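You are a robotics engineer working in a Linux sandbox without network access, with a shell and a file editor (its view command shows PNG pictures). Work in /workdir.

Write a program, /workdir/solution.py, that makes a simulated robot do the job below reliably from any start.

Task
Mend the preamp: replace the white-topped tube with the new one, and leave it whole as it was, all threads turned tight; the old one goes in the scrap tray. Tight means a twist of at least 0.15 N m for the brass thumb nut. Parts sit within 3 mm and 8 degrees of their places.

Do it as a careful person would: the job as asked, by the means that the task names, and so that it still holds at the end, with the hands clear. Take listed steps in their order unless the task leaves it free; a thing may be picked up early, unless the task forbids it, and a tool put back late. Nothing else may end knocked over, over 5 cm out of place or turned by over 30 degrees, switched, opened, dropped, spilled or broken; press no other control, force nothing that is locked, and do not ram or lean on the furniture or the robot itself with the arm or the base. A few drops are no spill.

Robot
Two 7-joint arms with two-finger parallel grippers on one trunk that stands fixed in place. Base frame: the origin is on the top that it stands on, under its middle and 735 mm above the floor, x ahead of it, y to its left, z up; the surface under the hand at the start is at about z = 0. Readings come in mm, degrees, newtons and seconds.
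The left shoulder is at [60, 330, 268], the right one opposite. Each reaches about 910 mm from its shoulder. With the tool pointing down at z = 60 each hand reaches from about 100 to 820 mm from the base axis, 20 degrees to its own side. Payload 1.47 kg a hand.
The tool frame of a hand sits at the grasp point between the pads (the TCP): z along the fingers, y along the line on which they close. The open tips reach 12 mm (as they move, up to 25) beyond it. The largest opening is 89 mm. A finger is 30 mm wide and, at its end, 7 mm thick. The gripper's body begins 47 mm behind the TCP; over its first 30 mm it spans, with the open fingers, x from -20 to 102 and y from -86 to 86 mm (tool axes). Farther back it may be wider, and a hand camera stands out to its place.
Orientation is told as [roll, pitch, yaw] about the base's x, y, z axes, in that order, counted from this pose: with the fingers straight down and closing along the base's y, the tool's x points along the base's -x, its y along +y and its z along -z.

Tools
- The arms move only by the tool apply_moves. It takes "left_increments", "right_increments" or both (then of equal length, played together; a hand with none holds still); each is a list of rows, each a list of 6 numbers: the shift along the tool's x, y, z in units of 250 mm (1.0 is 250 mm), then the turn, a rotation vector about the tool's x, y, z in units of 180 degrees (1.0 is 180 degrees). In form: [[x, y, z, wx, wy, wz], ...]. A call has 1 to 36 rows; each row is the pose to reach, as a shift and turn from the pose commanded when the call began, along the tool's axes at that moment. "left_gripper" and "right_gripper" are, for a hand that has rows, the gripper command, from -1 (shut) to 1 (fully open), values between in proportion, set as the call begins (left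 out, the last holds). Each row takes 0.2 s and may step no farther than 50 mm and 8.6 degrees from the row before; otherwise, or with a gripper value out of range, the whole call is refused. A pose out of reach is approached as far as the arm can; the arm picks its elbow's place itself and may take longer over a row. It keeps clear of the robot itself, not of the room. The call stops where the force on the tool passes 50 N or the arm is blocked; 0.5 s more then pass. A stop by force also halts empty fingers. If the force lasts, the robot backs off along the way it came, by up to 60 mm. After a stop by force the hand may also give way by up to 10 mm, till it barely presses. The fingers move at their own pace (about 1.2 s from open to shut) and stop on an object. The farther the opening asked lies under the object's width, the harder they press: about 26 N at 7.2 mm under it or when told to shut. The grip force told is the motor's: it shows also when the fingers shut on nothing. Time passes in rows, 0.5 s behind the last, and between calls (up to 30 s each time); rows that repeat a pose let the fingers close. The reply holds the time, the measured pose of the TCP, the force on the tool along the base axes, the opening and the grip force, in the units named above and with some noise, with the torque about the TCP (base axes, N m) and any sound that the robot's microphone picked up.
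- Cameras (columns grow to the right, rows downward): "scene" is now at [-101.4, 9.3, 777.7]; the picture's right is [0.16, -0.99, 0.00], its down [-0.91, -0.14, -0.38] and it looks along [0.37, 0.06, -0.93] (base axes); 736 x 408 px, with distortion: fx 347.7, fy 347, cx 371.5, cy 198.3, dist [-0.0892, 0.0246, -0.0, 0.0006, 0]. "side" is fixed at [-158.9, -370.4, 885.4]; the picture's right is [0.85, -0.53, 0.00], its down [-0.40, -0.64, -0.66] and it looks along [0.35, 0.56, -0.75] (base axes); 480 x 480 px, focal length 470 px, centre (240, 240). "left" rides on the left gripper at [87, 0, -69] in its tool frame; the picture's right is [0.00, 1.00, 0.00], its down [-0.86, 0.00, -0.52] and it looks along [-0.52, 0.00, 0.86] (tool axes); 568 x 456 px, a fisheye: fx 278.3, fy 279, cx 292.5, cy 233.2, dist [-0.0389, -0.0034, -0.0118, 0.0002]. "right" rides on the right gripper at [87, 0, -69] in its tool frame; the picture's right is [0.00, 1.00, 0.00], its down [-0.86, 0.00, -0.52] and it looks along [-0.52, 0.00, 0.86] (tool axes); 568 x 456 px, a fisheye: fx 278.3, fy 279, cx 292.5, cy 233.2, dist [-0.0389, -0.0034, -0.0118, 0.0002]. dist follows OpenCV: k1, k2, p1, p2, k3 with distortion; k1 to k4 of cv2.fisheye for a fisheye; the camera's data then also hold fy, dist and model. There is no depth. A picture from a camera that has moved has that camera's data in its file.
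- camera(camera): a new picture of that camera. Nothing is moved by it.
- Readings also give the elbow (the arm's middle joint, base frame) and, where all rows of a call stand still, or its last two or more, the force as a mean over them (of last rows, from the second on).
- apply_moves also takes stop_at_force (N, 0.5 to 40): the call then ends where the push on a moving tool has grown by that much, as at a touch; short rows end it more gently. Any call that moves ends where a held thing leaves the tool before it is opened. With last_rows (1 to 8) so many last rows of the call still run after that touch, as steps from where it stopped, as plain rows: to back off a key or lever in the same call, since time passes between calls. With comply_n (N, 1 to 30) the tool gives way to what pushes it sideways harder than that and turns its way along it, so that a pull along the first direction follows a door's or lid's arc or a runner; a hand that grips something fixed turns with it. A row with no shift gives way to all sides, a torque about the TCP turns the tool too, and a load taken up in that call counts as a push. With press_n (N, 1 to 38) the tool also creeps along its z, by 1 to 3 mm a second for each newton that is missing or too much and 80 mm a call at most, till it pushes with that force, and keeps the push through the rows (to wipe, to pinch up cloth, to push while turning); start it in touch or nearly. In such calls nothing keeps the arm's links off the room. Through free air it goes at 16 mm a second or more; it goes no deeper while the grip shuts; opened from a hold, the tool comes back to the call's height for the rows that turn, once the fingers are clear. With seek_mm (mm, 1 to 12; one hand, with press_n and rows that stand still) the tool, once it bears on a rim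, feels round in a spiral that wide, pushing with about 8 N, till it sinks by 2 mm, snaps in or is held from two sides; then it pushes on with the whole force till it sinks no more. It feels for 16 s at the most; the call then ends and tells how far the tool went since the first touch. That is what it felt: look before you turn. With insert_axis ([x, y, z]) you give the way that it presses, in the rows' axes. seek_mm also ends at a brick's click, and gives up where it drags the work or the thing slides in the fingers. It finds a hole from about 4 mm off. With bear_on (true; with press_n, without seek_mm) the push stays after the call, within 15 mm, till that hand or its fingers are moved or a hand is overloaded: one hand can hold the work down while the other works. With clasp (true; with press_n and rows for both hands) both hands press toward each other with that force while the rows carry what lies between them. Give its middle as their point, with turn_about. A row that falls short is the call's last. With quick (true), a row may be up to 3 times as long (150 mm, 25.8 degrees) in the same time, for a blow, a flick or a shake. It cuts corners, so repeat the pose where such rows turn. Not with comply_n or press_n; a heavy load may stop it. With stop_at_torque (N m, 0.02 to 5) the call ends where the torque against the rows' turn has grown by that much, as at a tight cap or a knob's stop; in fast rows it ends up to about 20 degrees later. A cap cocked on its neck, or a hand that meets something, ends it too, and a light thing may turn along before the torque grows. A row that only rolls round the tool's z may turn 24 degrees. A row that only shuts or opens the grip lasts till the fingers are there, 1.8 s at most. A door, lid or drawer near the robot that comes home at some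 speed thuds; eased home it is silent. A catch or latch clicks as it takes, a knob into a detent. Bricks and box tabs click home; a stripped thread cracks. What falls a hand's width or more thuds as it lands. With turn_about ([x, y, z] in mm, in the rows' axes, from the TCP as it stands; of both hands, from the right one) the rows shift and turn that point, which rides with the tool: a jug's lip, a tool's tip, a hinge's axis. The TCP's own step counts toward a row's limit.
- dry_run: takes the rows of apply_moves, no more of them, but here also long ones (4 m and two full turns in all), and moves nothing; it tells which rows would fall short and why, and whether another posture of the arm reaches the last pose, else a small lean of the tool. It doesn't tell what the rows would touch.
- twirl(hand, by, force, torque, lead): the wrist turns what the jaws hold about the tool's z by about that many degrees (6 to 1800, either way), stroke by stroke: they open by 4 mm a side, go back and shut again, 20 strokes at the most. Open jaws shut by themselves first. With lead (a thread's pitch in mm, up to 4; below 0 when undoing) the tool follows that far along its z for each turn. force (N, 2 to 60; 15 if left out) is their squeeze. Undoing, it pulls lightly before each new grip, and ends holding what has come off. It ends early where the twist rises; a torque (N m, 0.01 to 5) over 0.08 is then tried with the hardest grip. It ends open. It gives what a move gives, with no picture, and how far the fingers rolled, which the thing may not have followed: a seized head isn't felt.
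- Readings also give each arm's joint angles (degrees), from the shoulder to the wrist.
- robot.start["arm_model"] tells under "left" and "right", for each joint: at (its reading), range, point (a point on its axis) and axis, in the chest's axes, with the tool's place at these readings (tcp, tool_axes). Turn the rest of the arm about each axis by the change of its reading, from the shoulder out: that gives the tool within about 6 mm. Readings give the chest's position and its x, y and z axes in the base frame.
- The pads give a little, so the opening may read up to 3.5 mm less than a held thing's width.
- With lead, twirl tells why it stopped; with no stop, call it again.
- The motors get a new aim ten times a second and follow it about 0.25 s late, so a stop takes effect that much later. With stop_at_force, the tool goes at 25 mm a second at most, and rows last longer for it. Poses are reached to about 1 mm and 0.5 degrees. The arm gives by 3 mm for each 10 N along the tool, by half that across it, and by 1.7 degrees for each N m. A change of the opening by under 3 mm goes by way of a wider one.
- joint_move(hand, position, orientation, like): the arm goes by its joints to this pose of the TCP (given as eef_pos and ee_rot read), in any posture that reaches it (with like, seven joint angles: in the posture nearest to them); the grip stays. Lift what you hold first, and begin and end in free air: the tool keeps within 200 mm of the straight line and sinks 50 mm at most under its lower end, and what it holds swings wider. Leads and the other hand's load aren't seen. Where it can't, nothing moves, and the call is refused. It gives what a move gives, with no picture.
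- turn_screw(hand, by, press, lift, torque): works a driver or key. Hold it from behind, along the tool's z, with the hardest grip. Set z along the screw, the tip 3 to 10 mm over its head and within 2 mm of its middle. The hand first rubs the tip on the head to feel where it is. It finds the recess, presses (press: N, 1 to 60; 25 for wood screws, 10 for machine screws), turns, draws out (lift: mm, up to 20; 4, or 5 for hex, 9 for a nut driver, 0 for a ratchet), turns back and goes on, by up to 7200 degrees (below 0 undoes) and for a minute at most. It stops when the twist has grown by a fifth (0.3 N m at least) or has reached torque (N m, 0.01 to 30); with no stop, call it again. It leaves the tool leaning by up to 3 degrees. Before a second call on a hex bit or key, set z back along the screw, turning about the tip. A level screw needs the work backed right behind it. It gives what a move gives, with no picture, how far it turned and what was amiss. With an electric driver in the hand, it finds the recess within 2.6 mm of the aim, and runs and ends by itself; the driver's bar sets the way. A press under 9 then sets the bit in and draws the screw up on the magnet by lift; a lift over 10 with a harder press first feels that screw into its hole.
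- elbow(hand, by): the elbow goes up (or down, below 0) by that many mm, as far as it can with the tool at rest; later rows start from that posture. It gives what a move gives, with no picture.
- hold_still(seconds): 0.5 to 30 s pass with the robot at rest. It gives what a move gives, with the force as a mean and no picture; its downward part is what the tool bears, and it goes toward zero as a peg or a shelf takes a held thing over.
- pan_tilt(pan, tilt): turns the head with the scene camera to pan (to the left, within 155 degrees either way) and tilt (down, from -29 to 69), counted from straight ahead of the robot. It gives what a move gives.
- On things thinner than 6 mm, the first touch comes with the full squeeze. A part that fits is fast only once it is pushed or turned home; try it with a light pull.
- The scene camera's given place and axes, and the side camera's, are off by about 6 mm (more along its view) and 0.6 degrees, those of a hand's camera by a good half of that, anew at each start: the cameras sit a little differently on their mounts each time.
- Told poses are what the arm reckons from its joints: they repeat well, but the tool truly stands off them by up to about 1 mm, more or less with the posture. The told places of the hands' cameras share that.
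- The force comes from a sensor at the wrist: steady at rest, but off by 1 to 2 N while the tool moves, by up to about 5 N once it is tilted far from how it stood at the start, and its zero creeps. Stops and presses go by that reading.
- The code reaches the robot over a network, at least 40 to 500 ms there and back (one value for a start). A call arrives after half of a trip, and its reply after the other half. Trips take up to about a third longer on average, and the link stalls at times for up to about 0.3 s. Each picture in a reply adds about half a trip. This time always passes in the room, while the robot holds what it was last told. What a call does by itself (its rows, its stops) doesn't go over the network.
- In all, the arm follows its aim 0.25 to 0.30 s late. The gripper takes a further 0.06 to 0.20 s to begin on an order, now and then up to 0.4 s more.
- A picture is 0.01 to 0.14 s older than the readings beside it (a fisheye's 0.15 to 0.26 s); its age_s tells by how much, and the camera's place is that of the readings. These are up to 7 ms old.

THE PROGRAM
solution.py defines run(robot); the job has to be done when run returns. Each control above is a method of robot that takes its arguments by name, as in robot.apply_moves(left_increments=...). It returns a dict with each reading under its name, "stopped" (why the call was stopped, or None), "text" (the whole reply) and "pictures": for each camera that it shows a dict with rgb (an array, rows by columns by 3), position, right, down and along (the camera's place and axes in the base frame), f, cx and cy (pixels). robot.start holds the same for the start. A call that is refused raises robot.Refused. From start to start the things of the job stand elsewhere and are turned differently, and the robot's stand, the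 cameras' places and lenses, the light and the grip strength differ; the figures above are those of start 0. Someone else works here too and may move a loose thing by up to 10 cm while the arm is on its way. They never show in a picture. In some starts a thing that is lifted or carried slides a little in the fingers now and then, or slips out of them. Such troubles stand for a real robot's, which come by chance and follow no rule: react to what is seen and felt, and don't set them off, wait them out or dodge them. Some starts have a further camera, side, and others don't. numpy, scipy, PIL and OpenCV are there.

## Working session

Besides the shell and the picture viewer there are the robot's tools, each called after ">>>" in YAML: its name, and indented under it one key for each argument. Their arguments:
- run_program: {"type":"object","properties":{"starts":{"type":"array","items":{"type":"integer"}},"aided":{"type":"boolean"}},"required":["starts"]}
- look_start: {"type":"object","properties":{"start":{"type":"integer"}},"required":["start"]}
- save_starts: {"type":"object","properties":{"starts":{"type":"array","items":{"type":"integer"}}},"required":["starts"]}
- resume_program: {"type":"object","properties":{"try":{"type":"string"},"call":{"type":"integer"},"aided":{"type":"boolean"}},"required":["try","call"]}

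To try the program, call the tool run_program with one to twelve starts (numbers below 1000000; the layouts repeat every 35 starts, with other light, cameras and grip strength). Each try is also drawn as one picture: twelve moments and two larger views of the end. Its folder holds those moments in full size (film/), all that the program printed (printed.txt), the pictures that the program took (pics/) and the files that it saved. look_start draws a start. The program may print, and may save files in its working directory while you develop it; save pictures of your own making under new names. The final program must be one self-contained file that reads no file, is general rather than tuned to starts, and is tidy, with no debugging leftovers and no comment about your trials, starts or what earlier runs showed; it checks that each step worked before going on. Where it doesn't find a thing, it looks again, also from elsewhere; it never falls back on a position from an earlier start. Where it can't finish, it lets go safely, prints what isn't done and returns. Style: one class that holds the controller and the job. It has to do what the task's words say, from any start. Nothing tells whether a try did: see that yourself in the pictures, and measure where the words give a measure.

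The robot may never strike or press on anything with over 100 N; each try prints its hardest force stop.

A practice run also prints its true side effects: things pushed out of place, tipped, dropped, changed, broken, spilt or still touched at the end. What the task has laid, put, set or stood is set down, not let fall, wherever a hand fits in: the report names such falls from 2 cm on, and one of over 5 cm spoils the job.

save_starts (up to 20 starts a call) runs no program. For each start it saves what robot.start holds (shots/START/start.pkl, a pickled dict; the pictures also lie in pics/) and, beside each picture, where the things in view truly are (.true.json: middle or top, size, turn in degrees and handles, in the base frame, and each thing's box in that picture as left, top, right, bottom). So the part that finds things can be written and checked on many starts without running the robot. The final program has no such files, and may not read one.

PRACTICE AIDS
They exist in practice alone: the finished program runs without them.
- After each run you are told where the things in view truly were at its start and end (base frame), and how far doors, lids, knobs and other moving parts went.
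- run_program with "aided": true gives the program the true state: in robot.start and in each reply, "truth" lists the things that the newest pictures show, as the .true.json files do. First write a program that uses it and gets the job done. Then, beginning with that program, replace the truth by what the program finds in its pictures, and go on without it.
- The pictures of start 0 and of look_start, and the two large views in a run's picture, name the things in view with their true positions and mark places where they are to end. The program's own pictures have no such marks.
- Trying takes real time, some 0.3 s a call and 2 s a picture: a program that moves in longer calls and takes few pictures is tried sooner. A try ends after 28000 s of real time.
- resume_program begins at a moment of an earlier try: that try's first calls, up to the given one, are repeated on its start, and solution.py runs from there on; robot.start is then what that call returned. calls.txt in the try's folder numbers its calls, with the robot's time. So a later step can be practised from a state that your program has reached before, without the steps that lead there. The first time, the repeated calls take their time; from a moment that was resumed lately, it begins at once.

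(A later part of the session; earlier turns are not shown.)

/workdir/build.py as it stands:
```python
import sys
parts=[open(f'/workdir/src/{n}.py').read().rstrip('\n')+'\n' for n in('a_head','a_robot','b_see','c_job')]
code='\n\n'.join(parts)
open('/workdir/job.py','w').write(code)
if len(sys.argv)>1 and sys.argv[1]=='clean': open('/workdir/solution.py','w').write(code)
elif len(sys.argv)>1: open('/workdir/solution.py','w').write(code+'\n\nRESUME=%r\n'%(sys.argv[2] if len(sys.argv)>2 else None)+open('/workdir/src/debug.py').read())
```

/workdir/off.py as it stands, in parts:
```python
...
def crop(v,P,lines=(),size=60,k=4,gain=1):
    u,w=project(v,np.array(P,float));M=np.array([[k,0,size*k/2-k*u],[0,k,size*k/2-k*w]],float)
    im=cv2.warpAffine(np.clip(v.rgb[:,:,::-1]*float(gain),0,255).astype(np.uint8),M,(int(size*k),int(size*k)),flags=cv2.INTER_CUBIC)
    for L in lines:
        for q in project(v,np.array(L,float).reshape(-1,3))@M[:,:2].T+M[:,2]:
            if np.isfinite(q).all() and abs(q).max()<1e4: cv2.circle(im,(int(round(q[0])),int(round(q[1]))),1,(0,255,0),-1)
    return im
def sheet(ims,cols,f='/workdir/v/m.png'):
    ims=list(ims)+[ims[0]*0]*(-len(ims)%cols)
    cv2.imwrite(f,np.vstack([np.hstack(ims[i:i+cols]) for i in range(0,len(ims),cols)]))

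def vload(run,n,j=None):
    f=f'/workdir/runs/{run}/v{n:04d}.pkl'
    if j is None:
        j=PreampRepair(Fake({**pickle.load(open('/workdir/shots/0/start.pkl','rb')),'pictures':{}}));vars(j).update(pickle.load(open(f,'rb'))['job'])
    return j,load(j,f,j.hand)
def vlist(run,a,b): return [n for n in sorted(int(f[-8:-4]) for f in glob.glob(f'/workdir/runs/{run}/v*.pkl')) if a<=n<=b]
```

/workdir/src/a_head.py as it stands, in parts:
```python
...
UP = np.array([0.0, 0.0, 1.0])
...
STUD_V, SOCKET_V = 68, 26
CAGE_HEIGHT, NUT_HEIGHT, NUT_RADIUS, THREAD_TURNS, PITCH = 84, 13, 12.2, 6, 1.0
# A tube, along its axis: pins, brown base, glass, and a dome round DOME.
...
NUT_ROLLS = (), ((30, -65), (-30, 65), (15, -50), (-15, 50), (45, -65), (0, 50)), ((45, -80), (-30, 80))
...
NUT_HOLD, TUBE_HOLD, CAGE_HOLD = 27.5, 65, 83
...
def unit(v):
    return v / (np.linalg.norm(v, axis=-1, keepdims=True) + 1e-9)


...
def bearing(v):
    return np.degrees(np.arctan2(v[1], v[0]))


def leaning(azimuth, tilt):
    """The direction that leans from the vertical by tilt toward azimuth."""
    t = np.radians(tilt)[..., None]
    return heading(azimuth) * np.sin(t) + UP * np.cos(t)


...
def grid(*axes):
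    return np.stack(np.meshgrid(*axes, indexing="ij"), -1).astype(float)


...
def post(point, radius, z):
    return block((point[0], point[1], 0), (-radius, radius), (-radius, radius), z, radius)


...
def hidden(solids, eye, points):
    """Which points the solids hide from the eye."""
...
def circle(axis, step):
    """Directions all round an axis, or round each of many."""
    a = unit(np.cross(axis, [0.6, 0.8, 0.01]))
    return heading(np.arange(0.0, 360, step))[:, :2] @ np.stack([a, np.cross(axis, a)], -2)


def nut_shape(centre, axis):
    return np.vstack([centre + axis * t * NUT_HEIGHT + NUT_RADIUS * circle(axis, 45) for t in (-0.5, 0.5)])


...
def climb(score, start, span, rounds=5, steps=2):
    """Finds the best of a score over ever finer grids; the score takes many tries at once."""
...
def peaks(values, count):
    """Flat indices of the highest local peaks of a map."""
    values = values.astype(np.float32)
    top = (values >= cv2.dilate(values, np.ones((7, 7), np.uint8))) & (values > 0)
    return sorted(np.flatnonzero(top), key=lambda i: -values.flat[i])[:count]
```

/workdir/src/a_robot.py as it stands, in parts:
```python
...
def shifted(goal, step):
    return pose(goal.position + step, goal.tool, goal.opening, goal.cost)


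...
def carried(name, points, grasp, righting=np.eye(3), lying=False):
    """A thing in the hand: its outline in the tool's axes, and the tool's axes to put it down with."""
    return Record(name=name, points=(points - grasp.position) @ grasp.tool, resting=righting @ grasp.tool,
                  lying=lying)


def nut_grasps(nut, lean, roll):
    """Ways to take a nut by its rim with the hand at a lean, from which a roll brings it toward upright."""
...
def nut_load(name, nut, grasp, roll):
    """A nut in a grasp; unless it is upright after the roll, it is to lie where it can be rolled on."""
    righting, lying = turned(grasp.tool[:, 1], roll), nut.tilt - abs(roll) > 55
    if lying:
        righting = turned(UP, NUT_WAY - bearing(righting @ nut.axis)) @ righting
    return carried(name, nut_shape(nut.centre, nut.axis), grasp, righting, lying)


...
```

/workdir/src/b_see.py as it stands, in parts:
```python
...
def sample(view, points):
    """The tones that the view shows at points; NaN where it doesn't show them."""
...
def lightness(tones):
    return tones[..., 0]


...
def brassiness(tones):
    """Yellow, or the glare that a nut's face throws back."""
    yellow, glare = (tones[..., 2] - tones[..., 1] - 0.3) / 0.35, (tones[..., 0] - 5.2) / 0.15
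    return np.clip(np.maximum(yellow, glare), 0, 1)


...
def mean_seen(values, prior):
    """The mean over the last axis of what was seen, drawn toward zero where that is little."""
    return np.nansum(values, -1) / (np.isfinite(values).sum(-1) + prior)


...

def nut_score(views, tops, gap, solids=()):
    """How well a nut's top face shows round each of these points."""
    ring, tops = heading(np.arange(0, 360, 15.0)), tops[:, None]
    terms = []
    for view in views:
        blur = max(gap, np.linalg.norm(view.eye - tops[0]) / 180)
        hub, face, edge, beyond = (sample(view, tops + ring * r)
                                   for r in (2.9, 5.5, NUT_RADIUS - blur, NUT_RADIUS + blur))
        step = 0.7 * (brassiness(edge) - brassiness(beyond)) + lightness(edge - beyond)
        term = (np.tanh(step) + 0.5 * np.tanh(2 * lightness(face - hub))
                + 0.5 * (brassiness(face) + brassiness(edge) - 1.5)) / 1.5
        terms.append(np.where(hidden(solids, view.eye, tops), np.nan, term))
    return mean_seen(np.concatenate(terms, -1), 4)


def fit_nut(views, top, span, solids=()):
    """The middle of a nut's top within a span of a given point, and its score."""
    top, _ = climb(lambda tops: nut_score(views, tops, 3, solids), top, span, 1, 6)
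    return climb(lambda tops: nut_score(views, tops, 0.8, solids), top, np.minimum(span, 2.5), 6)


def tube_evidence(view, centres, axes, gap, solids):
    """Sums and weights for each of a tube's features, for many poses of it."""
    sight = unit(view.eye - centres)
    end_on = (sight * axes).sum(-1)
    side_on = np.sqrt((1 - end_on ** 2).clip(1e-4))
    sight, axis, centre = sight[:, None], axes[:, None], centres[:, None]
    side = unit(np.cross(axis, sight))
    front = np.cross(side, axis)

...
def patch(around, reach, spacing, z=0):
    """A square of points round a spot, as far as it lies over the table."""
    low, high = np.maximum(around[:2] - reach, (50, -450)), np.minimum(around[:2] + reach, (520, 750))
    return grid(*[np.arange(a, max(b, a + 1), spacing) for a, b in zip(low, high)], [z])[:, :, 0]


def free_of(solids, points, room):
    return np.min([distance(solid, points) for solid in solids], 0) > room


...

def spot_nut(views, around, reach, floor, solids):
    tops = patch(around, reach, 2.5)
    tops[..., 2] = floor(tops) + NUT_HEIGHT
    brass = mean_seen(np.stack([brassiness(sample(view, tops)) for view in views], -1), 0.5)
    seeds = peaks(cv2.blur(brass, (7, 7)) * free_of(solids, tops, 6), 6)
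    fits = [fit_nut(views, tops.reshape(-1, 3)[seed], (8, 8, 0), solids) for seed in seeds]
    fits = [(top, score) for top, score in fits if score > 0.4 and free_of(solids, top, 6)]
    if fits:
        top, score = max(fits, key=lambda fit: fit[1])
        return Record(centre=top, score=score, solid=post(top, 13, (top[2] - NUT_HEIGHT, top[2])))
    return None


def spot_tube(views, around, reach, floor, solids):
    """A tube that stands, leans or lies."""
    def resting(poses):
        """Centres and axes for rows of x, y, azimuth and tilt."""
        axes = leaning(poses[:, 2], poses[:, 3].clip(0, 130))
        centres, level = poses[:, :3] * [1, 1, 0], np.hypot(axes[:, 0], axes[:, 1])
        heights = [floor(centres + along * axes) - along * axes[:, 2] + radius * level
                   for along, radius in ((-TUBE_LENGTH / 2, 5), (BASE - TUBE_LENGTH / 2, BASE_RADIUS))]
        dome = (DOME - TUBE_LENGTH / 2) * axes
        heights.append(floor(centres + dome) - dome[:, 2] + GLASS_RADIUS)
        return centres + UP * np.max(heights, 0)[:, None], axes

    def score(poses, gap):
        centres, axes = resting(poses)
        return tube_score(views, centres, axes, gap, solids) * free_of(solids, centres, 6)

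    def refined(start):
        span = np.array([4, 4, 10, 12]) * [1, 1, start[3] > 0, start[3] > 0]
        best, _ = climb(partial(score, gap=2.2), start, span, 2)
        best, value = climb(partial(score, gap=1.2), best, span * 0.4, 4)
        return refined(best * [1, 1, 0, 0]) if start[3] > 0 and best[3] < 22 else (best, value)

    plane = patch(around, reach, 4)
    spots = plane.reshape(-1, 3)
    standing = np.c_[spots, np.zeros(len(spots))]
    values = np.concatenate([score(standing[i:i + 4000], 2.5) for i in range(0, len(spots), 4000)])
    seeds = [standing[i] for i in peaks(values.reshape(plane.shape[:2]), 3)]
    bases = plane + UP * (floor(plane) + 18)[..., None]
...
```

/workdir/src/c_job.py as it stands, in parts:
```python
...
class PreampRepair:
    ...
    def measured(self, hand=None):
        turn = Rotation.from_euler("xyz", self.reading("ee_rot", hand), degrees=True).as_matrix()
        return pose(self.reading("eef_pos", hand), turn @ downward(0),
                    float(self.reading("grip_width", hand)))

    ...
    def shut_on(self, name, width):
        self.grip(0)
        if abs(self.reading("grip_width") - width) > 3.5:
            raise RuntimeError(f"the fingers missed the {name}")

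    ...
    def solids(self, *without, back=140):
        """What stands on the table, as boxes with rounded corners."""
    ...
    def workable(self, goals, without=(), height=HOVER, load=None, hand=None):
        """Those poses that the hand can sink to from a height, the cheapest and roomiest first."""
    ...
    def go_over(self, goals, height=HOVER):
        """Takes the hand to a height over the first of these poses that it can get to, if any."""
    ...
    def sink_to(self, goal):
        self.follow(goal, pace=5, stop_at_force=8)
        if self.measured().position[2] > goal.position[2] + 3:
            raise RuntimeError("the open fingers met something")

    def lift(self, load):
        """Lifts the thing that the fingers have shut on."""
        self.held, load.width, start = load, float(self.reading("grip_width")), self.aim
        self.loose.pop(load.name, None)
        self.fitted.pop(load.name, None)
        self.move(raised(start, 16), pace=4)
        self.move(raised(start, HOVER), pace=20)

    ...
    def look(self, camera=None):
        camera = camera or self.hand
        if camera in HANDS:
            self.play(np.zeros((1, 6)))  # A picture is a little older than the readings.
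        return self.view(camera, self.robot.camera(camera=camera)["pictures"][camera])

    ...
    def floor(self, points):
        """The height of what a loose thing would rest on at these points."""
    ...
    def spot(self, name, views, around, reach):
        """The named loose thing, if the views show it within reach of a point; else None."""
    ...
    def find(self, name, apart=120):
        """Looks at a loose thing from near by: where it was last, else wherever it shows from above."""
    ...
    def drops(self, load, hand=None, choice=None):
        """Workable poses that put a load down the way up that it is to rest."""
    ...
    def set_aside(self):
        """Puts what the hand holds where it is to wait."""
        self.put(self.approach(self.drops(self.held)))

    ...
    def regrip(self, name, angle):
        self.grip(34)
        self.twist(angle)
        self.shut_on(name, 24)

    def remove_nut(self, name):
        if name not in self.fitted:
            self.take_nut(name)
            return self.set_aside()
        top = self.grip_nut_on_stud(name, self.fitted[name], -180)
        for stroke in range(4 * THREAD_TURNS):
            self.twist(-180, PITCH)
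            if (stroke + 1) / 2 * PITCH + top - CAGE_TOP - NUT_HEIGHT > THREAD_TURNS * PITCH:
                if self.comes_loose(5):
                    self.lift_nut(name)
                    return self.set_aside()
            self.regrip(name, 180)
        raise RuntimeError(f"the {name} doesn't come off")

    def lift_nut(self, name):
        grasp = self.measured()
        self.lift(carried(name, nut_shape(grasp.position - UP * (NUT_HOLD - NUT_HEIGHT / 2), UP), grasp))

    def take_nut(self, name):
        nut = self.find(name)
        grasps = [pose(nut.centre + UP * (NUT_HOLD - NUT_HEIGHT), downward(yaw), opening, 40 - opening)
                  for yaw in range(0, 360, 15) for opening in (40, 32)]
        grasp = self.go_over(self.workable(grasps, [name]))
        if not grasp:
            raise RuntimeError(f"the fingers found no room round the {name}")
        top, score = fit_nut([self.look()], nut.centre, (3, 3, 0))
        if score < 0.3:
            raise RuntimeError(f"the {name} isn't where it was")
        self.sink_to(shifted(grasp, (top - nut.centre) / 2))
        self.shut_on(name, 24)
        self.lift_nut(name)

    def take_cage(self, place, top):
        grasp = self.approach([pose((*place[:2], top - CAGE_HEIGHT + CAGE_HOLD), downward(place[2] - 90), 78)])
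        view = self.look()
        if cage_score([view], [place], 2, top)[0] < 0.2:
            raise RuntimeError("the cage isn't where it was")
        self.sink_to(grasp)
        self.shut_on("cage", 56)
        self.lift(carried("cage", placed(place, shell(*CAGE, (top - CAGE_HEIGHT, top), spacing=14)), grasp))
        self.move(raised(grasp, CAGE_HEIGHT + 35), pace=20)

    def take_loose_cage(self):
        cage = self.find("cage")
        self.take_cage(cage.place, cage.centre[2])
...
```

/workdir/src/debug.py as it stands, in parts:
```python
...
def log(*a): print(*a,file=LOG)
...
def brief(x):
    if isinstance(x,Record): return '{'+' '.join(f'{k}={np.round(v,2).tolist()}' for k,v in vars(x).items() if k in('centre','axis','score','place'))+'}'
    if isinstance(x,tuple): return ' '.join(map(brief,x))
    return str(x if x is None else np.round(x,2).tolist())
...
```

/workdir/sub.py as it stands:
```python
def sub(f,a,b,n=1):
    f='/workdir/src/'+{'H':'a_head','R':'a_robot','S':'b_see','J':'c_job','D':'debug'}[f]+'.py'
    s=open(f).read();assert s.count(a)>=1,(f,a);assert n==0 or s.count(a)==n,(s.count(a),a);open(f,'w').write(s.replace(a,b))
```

View /workdir/v/m.png

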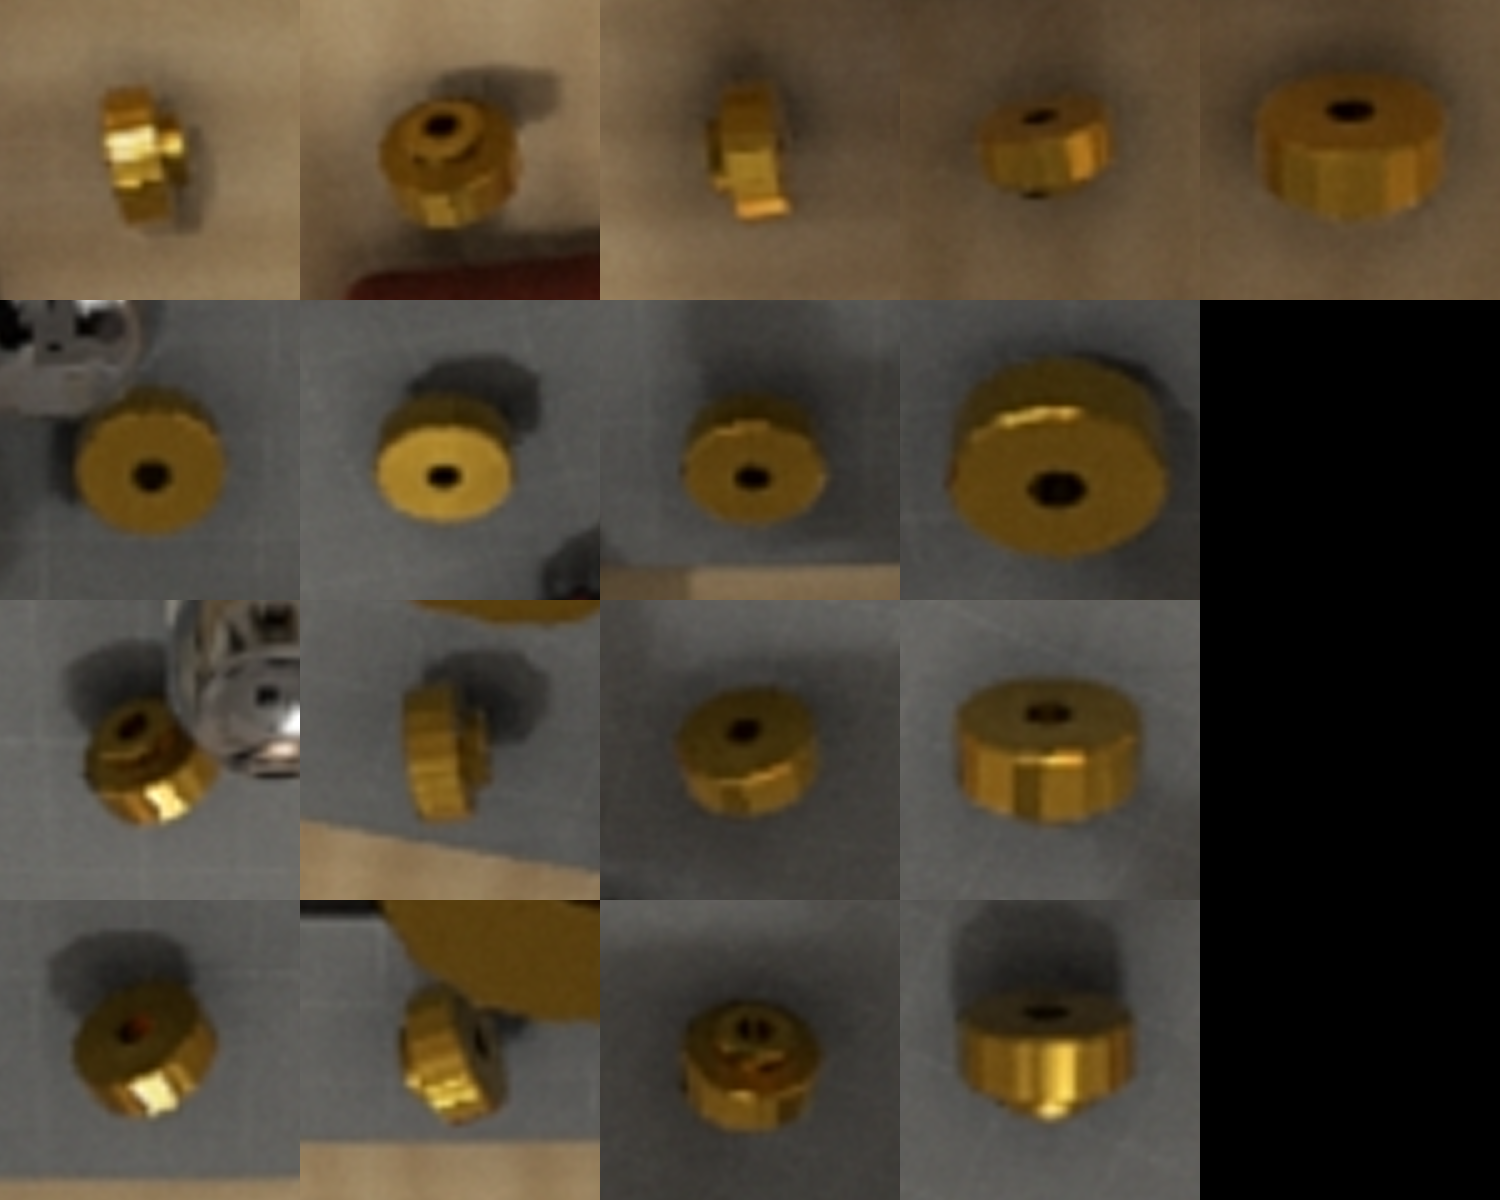

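```bash
cd /workdir && python3 - <<'E'
from sub import sub
sub('H','CAGE_HEIGHT, NUT_HEIGHT, NUT_RADIUS, THREAD_TURNS, PITCH = 84, 13, 12.2, 6, 1.0','''CAGE_HEIGHT, THREAD_TURNS, PITCH = 84, 6, 1.0
NUT_HEIGHT, NUT_RADIUS, BOSS = 13, 12.2, 4  # The boss is the narrow underside of a nut.''')
sub('S','def nut_score(views, tops, gap, solids=()):','def face_score(views, tops, gap, solids=()):')
sub('S','lambda tops: nut_score(','lambda tops: face_score(',2)
sub('S','''def tube_evidence(''','''def nut_score(views, centres, axes, gap, solids=()):
    """How well the outline and the hole of a nut show in each of these poses."""
    ring, centre, axis = circle(axes, 15), centres[:, None], axes[:, None]
    terms = []
    for view in views:
        sight = unit(view.eye - centre)
        facing = (sight * axis).sum(-1, keepdims=True)
        outward = unit(np.cross(np.cross(axis, ring), sight) * np.sign(facing))
        outward = np.where(np.abs(facing) > 0.02, outward, ring)
        upper = (outward * axis).sum(-1, keepdims=True) > 0
        edge = centre + NUT_RADIUS * ring + axis * np.where(upper, NUT_HEIGHT / 2, BOSS - NUT_HEIGHT / 2)
        inner, outer, body = (brassiness(sample(view, points)) for points in
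                              (edge - gap * outward, edge + gap * outward, (edge + centre) / 2))
        mouth = centre + axis * np.sign(facing) * NUT_HEIGHT / 2
        hole = np.tanh(2 * lightness(sample(view, mouth + 5 * ring) - sample(view, mouth + 1.2 * ring)))
        term = (inner - outer + 0.5 * (body - 1) + 0.6 * hole * (2 * np.abs(facing[..., 0])).clip(0, 1)) / 1.6
        terms.append(np.where(hidden(solids, view.eye, edge), np.nan, term))
    return mean_seen(np.concatenate(terms, -1), 6)


def tube_evidence(''')
a=open('src/b_see.py').read()
i=a.index('def spot_nut(');k=a.index('def spot_tube(')
a=a[:i]+'''def spot_nut(views, around, reach, floor, solids):
    """A nut that lies either way up, on its side or leaning."""
    def resting(poses):
        """Centres and axes for rows of x, y, azimuth, tilt and height over the floor."""
        axes = leaning(poses[:, 2], poses[:, 3])
        height = NUT_HEIGHT / 2 * np.abs(axes[:, 2]) + 11.8 * np.hypot(axes[:, 0], axes[:, 1])
        return np.c_[poses[:, :2], floor(poses[:, :3] * [1, 1, 0]) + height + poses[:, 4].clip(0, 7)], axes

    def score(poses, gap):
        centres, axes = resting(poses)
        return nut_score(views, centres, axes, gap, solids) * free_of(solids, centres, 4)

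    def refined(start):
        flat = start[3] % 180 == 0
        span = np.array([3, 3, 0, 0, 6 * (start[3] == 0)] if flat else [3, 3, 20, 20, 0])
        best, value = climb(partial(score, gap=1.5), start, span)
        if not flat and abs(best[3] - 90) > 75:
            return refined(np.r_[best[:2], 0, 180 * (best[3] > 90), 0])
        return best, value + 0.03 * flat

    plane = patch(around, reach, 2.5)
    plane[..., 2] = floor(plane) + 9
    brass = mean_seen(np.stack([brassiness(sample(view, plane)) for view in views], -1), 0.5)
    fits = []
    for seed in peaks((cv2.blur(brass, (7, 7)) - 0.2) * free_of(solids, plane, 6), 5):
        x, y = plane.reshape(-1, 3)[seed, :2, None] + np.arange(-6, 7, 3)
        for tilt in (0, 30, 90, 150, 180):
            poses = grid(x, y, np.arange(0, 360, 30) if tilt % 180 else [0], [tilt], [0]).reshape(-1, 5)
            values = score(poses, 2.5)
            if values.max() > 0.15:
                fits.append(refined(poses[values.argmax()]))
    best, value = max(fits, key=lambda fit: fit[1], default=(None, 0))
    if value < 0.35:
        return None
    (centre,), (axis,) = resting(best[None])
    heights = nut_shape(centre, axis)[:, 2]
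    return Record(centre=centre, axis=axis, tilt=best[3], score=value,
                  solid=post(centre, 13, (heights.min(), heights.max())))


'''+a[k:]
open('src/b_see.py','w').write(a)
E
python3 build.py; cat > t9.py <<'E'
from off import *
import re,sys
def go(run,L,point,reach=25,name='left nut',note=''):
    j,_=vload(run,L[0]);V=[vload(run,n,j)[1] for n in L];t0=time.time()
    j.fitted.pop(name,None)
    t=j.spot(name,V,np.array(point,float),reach)
    T=[t for v in V for t in (v.truth or []) if 'nut' in t['name']]
    T=min(T,key=lambda t:np.linalg.norm(np.array(t['centre'])[:2]-point[:2])) if T else None
    old=t and t.tilt==0 and fit_nut(V,t.centre+UP*6.5,(3,3,0))
    print(run,len(L),reach,f'{time.time()-t0:.1f}s',t and (t.centre.round(1),round(bearing(t.axis)),round(t.tilt),round(t.score,2)),'true',T and (T['centre'],T['tilt']),note,old and (old[0].round(1),round(old[1],2)))
if __name__=='__main__':
  for L,c,w in(([179,183,187,191],(186,-149,12),-80),([214,219,223],(276,-12,16),0),([245,250,254],(224,-51,21),25),([275,280,285],(187,-51,21),-155)):
    go('032_start12',L,c,note=w);go('032_start12',L[:2],c,note=w);go('032_start12',L[1:],c,140,note=w);go('032_start12',L[::2],c,note=w)
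  go('031_start12',[161,166],(195,218,138),140);go('031_start12',[186,192],(175,180,130));go('031_start12',[170,174,178,182],(195,150,0),520)
  go('031_start18',vlist('031_start18',205,218),(195,218,138))
  for run in('031_start4','031_start10','031_start34','026_start2','026_start7','026_start16'):
    lines=open(f'runs/{run}/log.txt').read().split('\n');L=[];name=None
    for l in lines:
        if l.startswith('##'): L=[];name='left nut' if 'left' in l else 'right nut'
        if ' PIC ' in l: L.append(int(l.split()[0]))
        if '= spot_nut {' in l: go(run,L[-3:],eval(re.search(r'centre=(\[.*?\])',l).group(1)),name=name);L=[]
E
python3 t9.py
```

```text
032_start12 4 25 0.6s (array([ 185.7, -148.1,   12.3]), -79, 95, np.float64(0.42)) true ([186.0, -149.0, 12.0], 90) -80 False
032_start12 2 25 0.4s (array([ 186. , -148.3,   12.9]), -76, 78, np.float64(0.5)) true ([186.0, -149.0, 12.0], 90) -80 False
032_start12 3 140 0.5s (array([ 185.8, -149.3,   12.5]), -71, 83, np.float64(0.49)) true ([186.0, -149.0, 12.0], 90) -80 False
032_start12 2 25 0.3s None true ([186.0, -149.0, 12.0], 90) -80 None
032_start12 3 25 0.7s (array([276.4, -11.5,  15.5]), 0, 0, np.float64(0.72)) true ([276.0, -12.0, 16.0], 0) 0 (array([275.8, -11.5,  22. ]), np.float64(0.69))
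032_start12 2 25 0.5s (array([275.6, -12.1,  15.5]), 0, 0, np.float64(0.69)) true ([276.0, -12.0, 16.0], 0) 0 (array([275.8, -11.7,  22. ]), np.float64(0.67))
032_start12 2 140 1.5s (array([276.4, -11.6,  15.5]), 0, 0, np.float64(0.68)) true ([276.0, -12.0, 16.0], 0) 0 (array([275.4, -11.4,  22. ]), np.float64(0.69))
032_start12 2 25 0.5s (array([276.7, -11.4,  15.5]), 0, 0, np.float64(0.74)) true ([276.0, -12.0, 16.0], 0) 0 (array([276. , -11.6,  22. ]), np.float64(0.68))
032_start12 3 25 0.7s (array([225.7, -51.3,  21.4]), -157, 96, np.float64(0.49)) true ([224.0, -51.0, 21.0], 90) 25 False
032_start12 2 25 0.6s (array([225.4, -51.7,  21.7]), -151, 81, np.float64(0.4)) true ([224.0, -51.0, 21.0], 90) 25 False
032_start12 2 140 0.3s None true ([224.0, -51.0, 21.0], 90) 25 None
032_start12 2 25 0.5s (array([225.6, -51.2,  21.5]), -150, 98, np.float64(0.62)) true ([224.0, -51.0, 21.0], 90) 25 False
032_start12 3 25 0.8s (array([187.5, -50. ,  21.9]), 31, 78, np.float64(0.47)) true ([187.0, -51.0, 21.0], 90) -155 False
032_start12 2 25 0.8s (array([186. , -50.9,  21.4]), 36, 96, np.float64(0.42)) true ([187.0, -51.0, 21.0], 90) -155 False
032_start12 2 140 1.1s (array([187.6, -50.3,  22. ]), 32, 76, np.float64(0.48)) true ([187.0, -51.0, 21.0], 90) -155 False
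032_start12 2 25 0.4s (array([186. , -50.2,  21.5]), 33, 97, np.float64(0.56)) true ([187.0, -51.0, 21.0], 90) -155 False
031_start12 2 140 0.7s (array([175.3, 180.2, 129.5]), 0, 180, np.float64(0.65)) true ([175.0, 180.0, 129.0], 180)  False
031_start12 2 25 0.4s (array([175.4, 180.3, 129.5]), 0, 180, np.float64(0.67)) true ([175.0, 180.0, 129.0], 180)  False
031_start12 4 520 1.2s (array([175.4, 179.8, 129.5]), 0, 180, np.float64(0.77)) true ([175.0, 180.0, 129.0], 180)  False
031_start18 2 25 0.3s (array([185.8, 218.8, 129.5]), 0, 0, np.float64(0.44)) true ([195.0, 218.0, 135.0], 0)  (array([187.5, 218.7, 136. ]), np.float64(0.42))
031_start4 2 25 0.4s (array([340. ,  41.4,  15.5]), 0, 0, np.float64(0.71)) true ([340.0, 42.0, 16.0], 0)  (array([338.6,  40.9,  22. ]), np.float64(0.76))
031_start4 2 25 0.5s (array([285.4,  40.4,  15.5]), 0, 0, np.float64(0.69)) true ([286.0, 42.0, 16.0], 0)  (array([284.4,  40.9,  22. ]), np.float64(0.7))
031_start10 2 25 0.4s (array([340.4,  91.3,  15.5]), 0, 0, np.float64(0.76)) true ([341.0, 92.0, 16.0], 0)  (array([339.6,  91.7,  22. ]), np.float64(0.78))
031_start10 2 25 0.5s (array([286.1,  90.5,  15.5]), 0, 0, np.float64(0.64)) true ([286.0, 91.0, 16.0], 0)  (array([285.3,  90.9,  22. ]), np.float64(0.69))
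031_start34 2 25 0.6s (array([338.8,  41.6,  15.5]), 0, 0, np.float64(0.7)) true ([340.0, 42.0, 16.0], 0)  (array([339.4,  42.1,  22. ]), np.float64(0.76))
031_start34 2 25 0.5s (array([285.9,  41.3,  15.5]), 0, 0, np.float64(0.65)) true ([286.0, 43.0, 16.0], 0)  (array([285.3,  42.6,  22. ]), np.float64(0.67))
026_start2 2 25 0.6s (array([338.3,  40.7,  15.5]), 0, 0, np.float64(0.76)) true None  (array([337.6,  41.5,  22. ]), np.float64(0.78))
026_start2 2 25 0.5s (array([284.3,  40.1,  15.5]), 0, 0, np.float64(0.66)) true None  (array([283.4,  41. ,  22. ]), np.float64(0.64))
026_start7 2 25 0.6s (array([340.4,  41.9,  15.5]), 0, 0, np.float64(0.8)) true None  (array([339.6,  42. ,  22. ]), np.float64(0.81))
026_start7 2 25 0.5s (array([285.8,  42.3,  15.5]), 0, 0, np.float64(0.77)) true None  (array([285.2,  42.3,  22. ]), np.float64(0.76))
026_start7 2 25 0.3s (array([210.3,  28.8,  16.4]), 0, 0, np.float64(0.76)) true None  (array([209.4,  29. ,  22.9]), np.float64(0.68))
026_start7 2 25 0.4s (array([210. ,  28. ,  15.5]), 0, 0, np.float64(0.77)) true None  (array([209.5,  28.7,  22. ]), np.float64(0.71))
026_start7 2 25 0.6s (array([209.4,  32. ,  15.5]), 0, 0, np.float64(0.77)) true None  (array([209.3,  32.2,  22. ]), np.float64(0.7))
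026_start16 2 25 0.5s (array([339.5,  40.1,  15.5]), 0, 0, np.float64(0.69)) true None  (array([338.1,  40.2,  22. ]), np.float64(0.75))
026_start16 2 25 0.5s (array([284.8,  40.5,  17.2]), 0, 0, np.float64(0.75)) true None  (array([284.5,  40.9,  23.7]), np.float64(0.62))
```

```bash
cd /workdir && python3 - <<'E'
from off import *
import job
ims=[]
for L,c,w in(([179,183,187,191,196],(186,-149,12),-80),([245,250,254,259],(224,-51,21),25),([275,280,285,291],(187,-51,21),-155)):
    j,_=vload('032_start12',L[0]);V=[vload('032_start12',n,j)[1] for n in L]
    for B in(4,3,2):
      job.BOSS=B;out=[]
      for ww in(w,w+180):
        b,s=climb(lambda p:nut_score(V,p[:,:3],leaning(p[:,3],p[:,4]),1.5),(*c,ww,90),(3,3,2,15,0));out.append((b.round(1),round(s,2)))
      print(B,*out)
      if B==4:
        b=out[0][0];ax=leaning(b[3],b[4]);R=circle(ax,20)
        P=[b[:3]+ax*6.5+12.2*R,b[:3]-ax*2.5+12.2*R,b[:3]-ax*6.5+6*R]
        row=[crop(v,c,P,size=50,k=6) for v in V];ims+=row+[row[0]*0]*(5-len(row))
sheet(ims,5)
E
```

```text
4 (array([ 185.7, -148.5,   12.6,  -75.8,   90. ]), np.float64(0.51)) (array([ 186. , -151.1,    9.9,   98.6,   90. ]), np.float64(0.36))
3 (array([ 186. , -148.6,   12.4,  -75.8,   90. ]), np.float64(0.45)) (array([ 186. , -149.8,   13. ,  100. ,   90. ]), np.float64(0.4))
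2 (array([ 186.3, -148.3,   11.8,  -74.4,   90. ]), np.float64(0.39)) (array([ 186. , -149.2,   12.7,   99.5,   90. ]), np.float64(0.41))
4 (array([223.5, -50.8,  21.9,  29.7,  90. ]), np.float64(0.39)) (array([225.3, -50.8,  21.2, 208.8,  90. ]), np.float64(0.49))
3 (array([224.1, -50.6,  21.9,  29.2,  90. ]), np.float64(0.42)) (array([225.4, -51.8,  21.4, 206.9,  90. ]), np.float64(0.43))
2 (array([224.5, -50.5,  21.7,  28.8,  90. ]), np.float64(0.43)) (array([225.4, -50.3,  21.8, 203.6,  90. ]), np.float64(0.39))
4 (array([ 186.2,  -50.4,   23.1, -154.1,   90. ]), np.float64(0.38)) (array([186.3, -50.3,  22.1,  31.6,  90. ]), np.float64(0.42))
3 (array([ 186.2,  -50.5,   22.7, -152.2,   90. ]), np.float64(0.36)) (array([186.3, -50.1,  21.9,  33.9,  90. ]), np.float64(0.38))
2 (array([ 186.7,  -51.5,   22.4, -145.6,   90. ]), np.float64(0.34)) (array([186.3, -50. ,  21.9,  36.2,  90. ]), np.float64(0.32))
```

View /workdir/v/m.png

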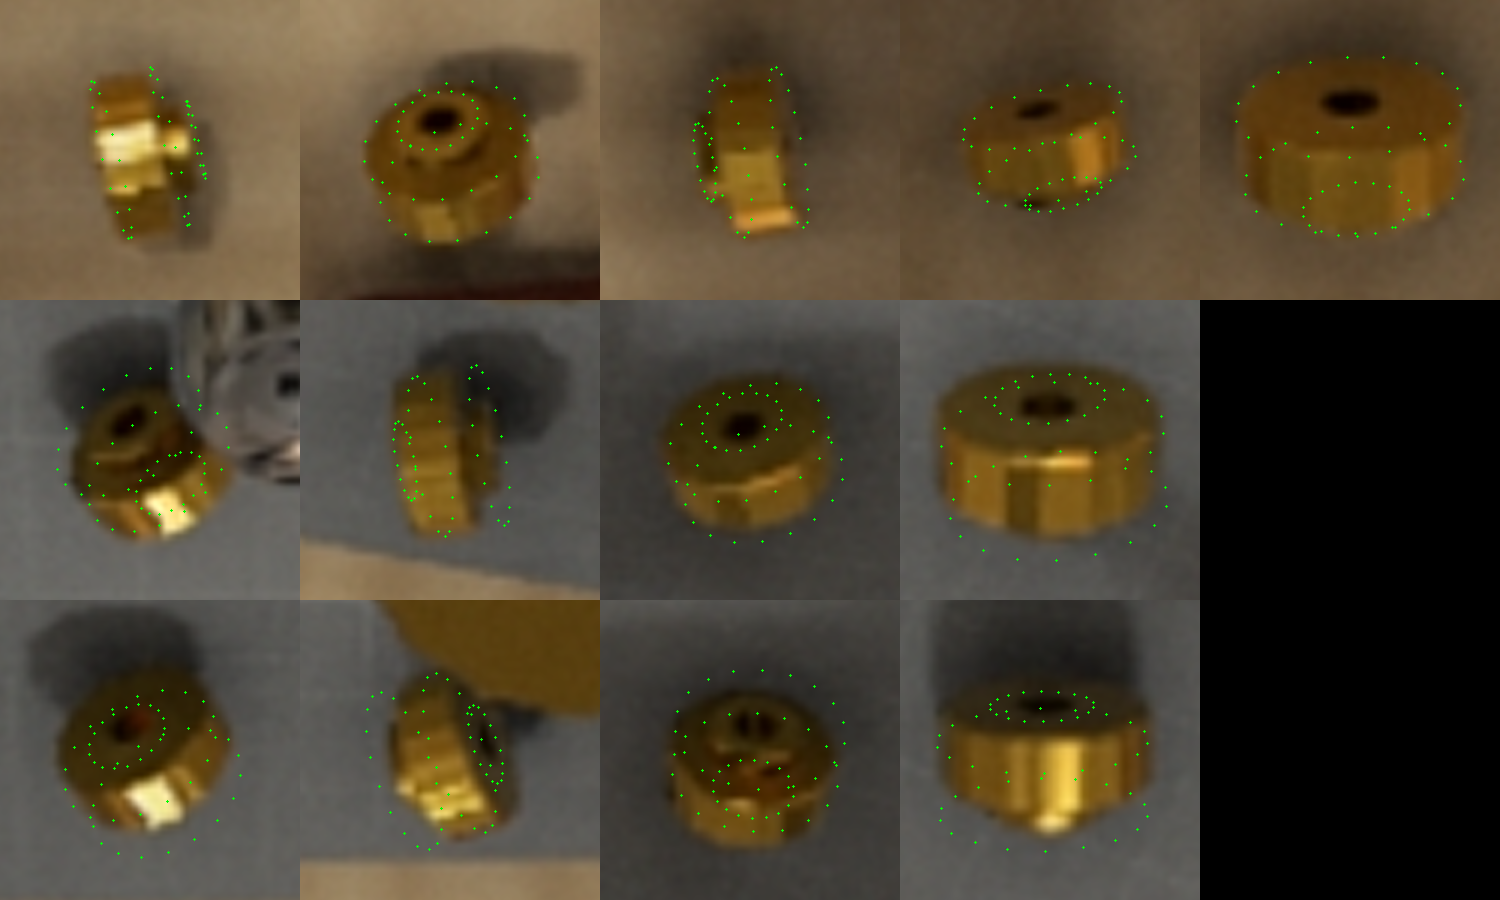

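```bash
cd /workdir && python3 - <<'E'
from off import *
import job
D=[]
for run,L,c,w,t in(('032_start12',[179,183,187,191,196],(186,-149,12),-80,90),('032_start12',[245,250,254,259],(225,-51,21),205,90),('032_start12',[275,280,285,291],(187,-51,21),25,90),('032_start12',[214,219,223],(276,-12,15.5),0,0),('031_start12',[161,166,170,174,178],(175,180,129.5),0,180)):
    j,_=vload(run,L[0]);D.append(([vload(run,n,j)[1] for n in L],c,w,t))
for R in(12.2,11.8,11.4):
  for B in(4,5):
    job.BOSS=B;job.NUT_RADIUS=R
    print(R,B,[round(float(climb(lambda p:nut_score(V,p[:,:3],leaning(p[:,3],p[:,4]),1.5),(*c,w,t),(3,3,2,15*(t==90),0))[1]),2) for V,c,w,t in D])
E
```

```text
12.2 4 [0.51, 0.49, 0.42, 0.68, 0.76]
12.2 5 [0.54, 0.54, 0.46, 0.75, 0.78]
11.8 4 [0.55, 0.57, 0.48, 0.79, 0.8]
11.8 5 [0.57, 0.61, 0.51, 0.85, 0.82]
11.4 4 [0.57, 0.63, 0.53, 0.87, 0.83]
11.4 5 [0.59, 0.65, 0.55, 0.9, 0.84]
```

```bash
cd /workdir && python3 - <<'E'
from sub import sub
sub('H','= 13, 12.2, 4  #','= 13, 12.2, 5  #')
sub('S','edge = centre + NUT_RADIUS * ring + axis','edge = centre + 11.5 * ring + axis')
sub('S','''        span = np.array([3, 3, 0, 0, 6 * (start[3] == 0)] if flat else [3, 3, 20, 20, 0])
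''','''        span = [3, 3, 0, 0, 3 * (start[3] == 0)] if flat else [3, 3, 20, 20, 0]
''')
sub('S','''        for tilt in (0, 30, 90, 150, 180):
            poses = grid(x, y, np.arange(0, 360, 30) if tilt % 180 else [0], [tilt], [0]).reshape(-1, 5)
            values = score(poses, 2.5)
''','''        half = np.arange(0, 180, 30)
        for kind in (([0], [0], [0, 5]), ([0], [180], [0]), (half, [90], [0]), (half + 180, [90], [0]),
                     (2 * half, [30], [0]), (2 * half, [150], [0])):
            poses = grid(x, y, *kind).reshape(-1, 5)
            values = score(poses, 2.5)
''')
a=open('src/c_job.py').read()
i=a.index('    def take_nut(');k=a.index('    def take_cage(')
a=a[:i]+'''    def take_nut(self, name):
        """Lifts a loose nut upright, first rolling it over as often as that takes."""
        for _ in range(6):
            nut = self.find(name, 90)
            self.fetch_nut(name, nut)
            if nut.tilt == 0:
                return
            self.set_aside()
        raise RuntimeError(f"the {name} won't lie the right way up")

    def fetch_nut(self, name, nut):
        for lean, roll in NUT_ROLLS[int((nut.tilt + 35) // 90)] + ((0, 0),):
            for grasp in islice(self.workable(nut_grasps(nut, lean, roll), [name]), 6):
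                load = nut_load(name, nut, grasp, roll)
                if any(self.drops(load)) and self.go_over([grasp]):
                    views = [self.look()]
                    centre, score = climb(lambda centres: nut_score(
                        views, centres, np.tile(nut.axis, (len(centres), 1)), 1.5), nut.centre, (2, 2, 0))
                    if score < 0.2:
                        raise RuntimeError(f"the {name} isn't where it was")
                    self.sink_to(shifted(grasp, (centre - nut.centre) / 2))
                    self.shut_on(name, 24)
                    return self.lift(load)
        raise RuntimeError(f"the fingers found no room round the {name}")

'''+a[k:]
open('src/c_job.py','w').write(a)
sub('J','''                    self.lift_nut(name)
                    return self.set_aside()
            self.regrip(name, 180)
        raise RuntimeError(f"the {name} doesn't come off")

    def lift_nut(self, name):
        grasp = self.measured()
        self.lift(carried(name, nut_shape(grasp.position - UP * (NUT_HOLD - NUT_HEIGHT / 2), UP), grasp))
''','''                    grasp = self.measured()
                    centre = grasp.position - UP * (NUT_HOLD - NUT_HEIGHT / 2)
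                    self.lift(carried(name, nut_shape(centre, UP), grasp))
                    return self.set_aside()
            self.regrip(name, 180)
        raise RuntimeError(f"the {name} doesn't come off")
''')
sub('D',"if k in('centre','axis','score','place')","if k in('centre','axis','score','place','tilt')")
E
python3 build.py; python3 t9.py 2>&1 | sed 's/array//g; s/np.float64//g' | cut -c1-200
```

```text
032_start12 4 25 0.8s (([ 186. , -147.9,   12.2]), -81, 94, (0.5)) true ([186.0, -149.0, 12.0], 90) -80 False
032_start12 2 25 0.4s (([ 185.8, -148.5,   12.1]), -82, 92, (0.56)) true ([186.0, -149.0, 12.0], 90) -80 False
032_start12 3 140 0.6s (([ 185.8, -147.9,   12.2]), -80, 94, (0.55)) true ([186.0, -149.0, 12.0], 90) -80 False
032_start12 2 25 0.4s (([ 187.1, -148.6,   13.4]), -104, 126, (0.4)) true ([186.0, -149.0, 12.0], 90) -80 False
032_start12 3 25 0.8s (([275.7, -11.2,  16.4]), 0, 0, (0.91)) true ([276.0, -12.0, 16.0], 0) 0 (([275.6, -11.5,  22.9]), (0.62))
032_start12 2 25 0.6s (([275.6, -11.2,  16.3]), 0, 0, (0.87)) true ([276.0, -12.0, 16.0], 0) 0 (([275.9, -11.6,  22.8]), (0.62))
032_start12 2 140 2.1s (([275.3, -11.3,  16.4]), 0, 0, (0.89)) true ([276.0, -12.0, 16.0], 0) 0 (([275. , -11.1,  22.9]), (0.66))
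032_start12 2 25 0.4s (([276.2, -11.3,  16.2]), 0, 0, (0.89)) true ([276.0, -12.0, 16.0], 0) 0 (([275.8, -11.8,  22.8]), (0.62))
032_start12 3 25 0.7s (([225.4, -50.8,  21.3]), -153, 95, (0.6)) true ([224.0, -51.0, 21.0], 90) 25 False
032_start12 2 25 0.6s (([225.2, -51.3,  20.9]), -151, 89, (0.45)) true ([224.0, -51.0, 21.0], 90) 25 False
032_start12 2 140 0.2s None true ([224.0, -51.0, 21.0], 90) 25 None
032_start12 2 25 0.5s (([225.2, -50.7,  21.3]), -153, 94, (0.74)) true ([224.0, -51.0, 21.0], 90) 25 False
032_start12 3 25 0.9s (([187.2, -50.9,  21.5]), 35, 82, (0.62)) true ([187.0, -51.0, 21.0], 90) -155 False
032_start12 2 25 0.9s (([186.8, -51. ,  21.5]), 33, 82, (0.56)) true ([187.0, -51.0, 21.0], 90) -155 False
032_start12 2 140 1.4s (([187.1, -50.6,  21.7]), 32, 81, (0.57)) true ([187.0, -51.0, 21.0], 90) -155 False
032_start12 2 25 0.4s (([187.1, -50.7,  21.3]), 29, 95, (0.68)) true ([187.0, -51.0, 21.0], 90) -155 False
031_start12 2 140 1.1s (([174.3, 179.2, 129.5]), 0, 0, (0.68)) true ([175.0, 180.0, 129.0], 180)  (([174.3, 179.5, 136. ]), (0.28))
031_start12 2 25 0.5s (([175.2, 180.4, 129.5]), 0, 180, (0.7)) true ([175.0, 180.0, 129.0], 180)  False
031_start12 4 520 1.6s (([174.6, 179.5, 129.5]), 0, 0, (0.82)) true ([175.0, 180.0, 129.0], 180)  (([174.7, 180.2, 136. ]), (0.41))
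031_start18 2 25 0.5s (([194.3, 218.4, 136.4]), 0, 0, (0.87)) true ([195.0, 218.0, 135.0], 0)  (([194.2, 218. , 142.9]), (0.72))
031_start4 2 25 0.6s (([339.9,  41.4,  16.3]), 0, 0, (0.81)) true ([340.0, 42.0, 16.0], 0)  (([338.9,  41.1,  22.8]), (0.78))
031_start4 2 25 0.4s (([285.2,  41.1,  16.2]), 0, 0, (0.9)) true ([286.0, 42.0, 16.0], 0)  (([284.4,  41.1,  22.7]), (0.67))
031_start10 2 25 0.5s (([340.5,  91.8,  15.5]), 0, 0, (0.83)) true ([341.0, 92.0, 16.0], 0)  (([339.6,  91.6,  22. ]), (0.78))
031_start10 2 25 0.4s (([285.9,  91. ,  16.2]), 0, 0, (0.87)) true ([286.0, 91.0, 16.0], 0)  (([285.2,  90.9,  22.7]), (0.65))
031_start34 2 25 0.6s (([340. ,  42.2,  16.7]), 0, 0, (0.87)) true ([340.0, 42.0, 16.0], 0)  (([339.3,  42.2,  23.2]), (0.76))
031_start34 2 25 0.5s (([285.9,  42.6,  16.6]), 0, 0, (0.87)) true ([286.0, 43.0, 16.0], 0)  (([285.3,  42.6,  23.1]), (0.66))
026_start2 2 25 0.6s (([338.4,  41.5,  15.5]), 0, 0, (0.86)) true None  (([337.6,  41.6,  22. ]), (0.78))
026_start2 2 25 0.6s (([283.9,  41.1,  15.5]), 0, 0, (0.85)) true None  (([283.2,  41.1,  22. ]), (0.64))
026_start7 2 25 0.6s (([340.6,  42.3,  15.5]), 0, 0, (0.84)) true None  (([339.5,  41.9,  22. ]), (0.81))
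026_start7 2 25 0.5s (([285.8,  42.1,  15.5]), 0, 0, (0.9)) true None  (([285.1,  42.3,  22. ]), (0.76))
026_start7 2 25 0.5s (([210.1,  28.8,  15.5]), 0, 0, (0.85)) true None  (([209.6,  28.9,  22. ]), (0.69))
026_start7 2 25 0.6s (([209.7,  28.5,  15.5]), 0, 0, (0.91)) true None  (([209.4,  28.7,  22. ]), (0.71))
026_start7 2 25 0.6s (([209.4,  32. ,  15.5]), 0, 0, (0.91)) true None  (([209.3,  32.3,  22. ]), (0.7))
026_start16 2 25 0.6s (([339.6,  40.3,  16.4]), 0, 0, (0.78)) true None  (([338.3,  40.2,  22.9]), (0.76))
026_start16 2 25 0.6s (([285.2,  40.7,  17. ]), 0, 0, (0.88)) true None  (([284.5,  40.9,  23.5]), (0.64))
```

```bash
cd /workdir && python3 - <<'E'
from off import *
for L in([161,166],[170,174,178,182]):
    j,_=vload('031_start12',L[0]);V=[vload('031_start12',n,j)[1] for n in L];S=j.solids('left nut','tray','left stud','right stud',back=190)
    for t in(0.,180.):
      for s in((),S):
        print(L,t,len(s),climb(lambda p:nut_score(V,p,np.tile(leaning(np.array(0.),np.array(t)),(len(p),1)),1.5,s),(175,180,129.5),(3,3,0)))
E
```

```text
[161, 166] 0.0 0 (array([174.25, 179.25, 129.5 ]), np.float64(0.649530792315663))
[161, 166] 0.0 22 (array([174.25, 179.25, 129.5 ]), np.float64(0.649530792315663))
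[161, 166] 180.0 0 (array([175.09, 180.  , 129.5 ]), np.float64(0.6472837290278187))
[161, 166] 180.0 22 (array([175.09, 180.  , 129.5 ]), np.float64(0.6472837290278187))
[170, 174, 178, 182] 0.0 0 (array([174.62, 179.53, 129.5 ]), np.float64(0.7943201614041612))
[170, 174, 178, 182] 0.0 22 (array([174.62, 179.53, 129.5 ]), np.float64(0.7943201614041612))
[170, 174, 178, 182] 180.0 0 (array([175.09, 179.91, 129.5 ]), np.float64(0.7637203880785463))
[170, 174, 178, 182] 180.0 22 (array([175.09, 179.91, 129.5 ]), np.float64(0.7637203880785463))
```

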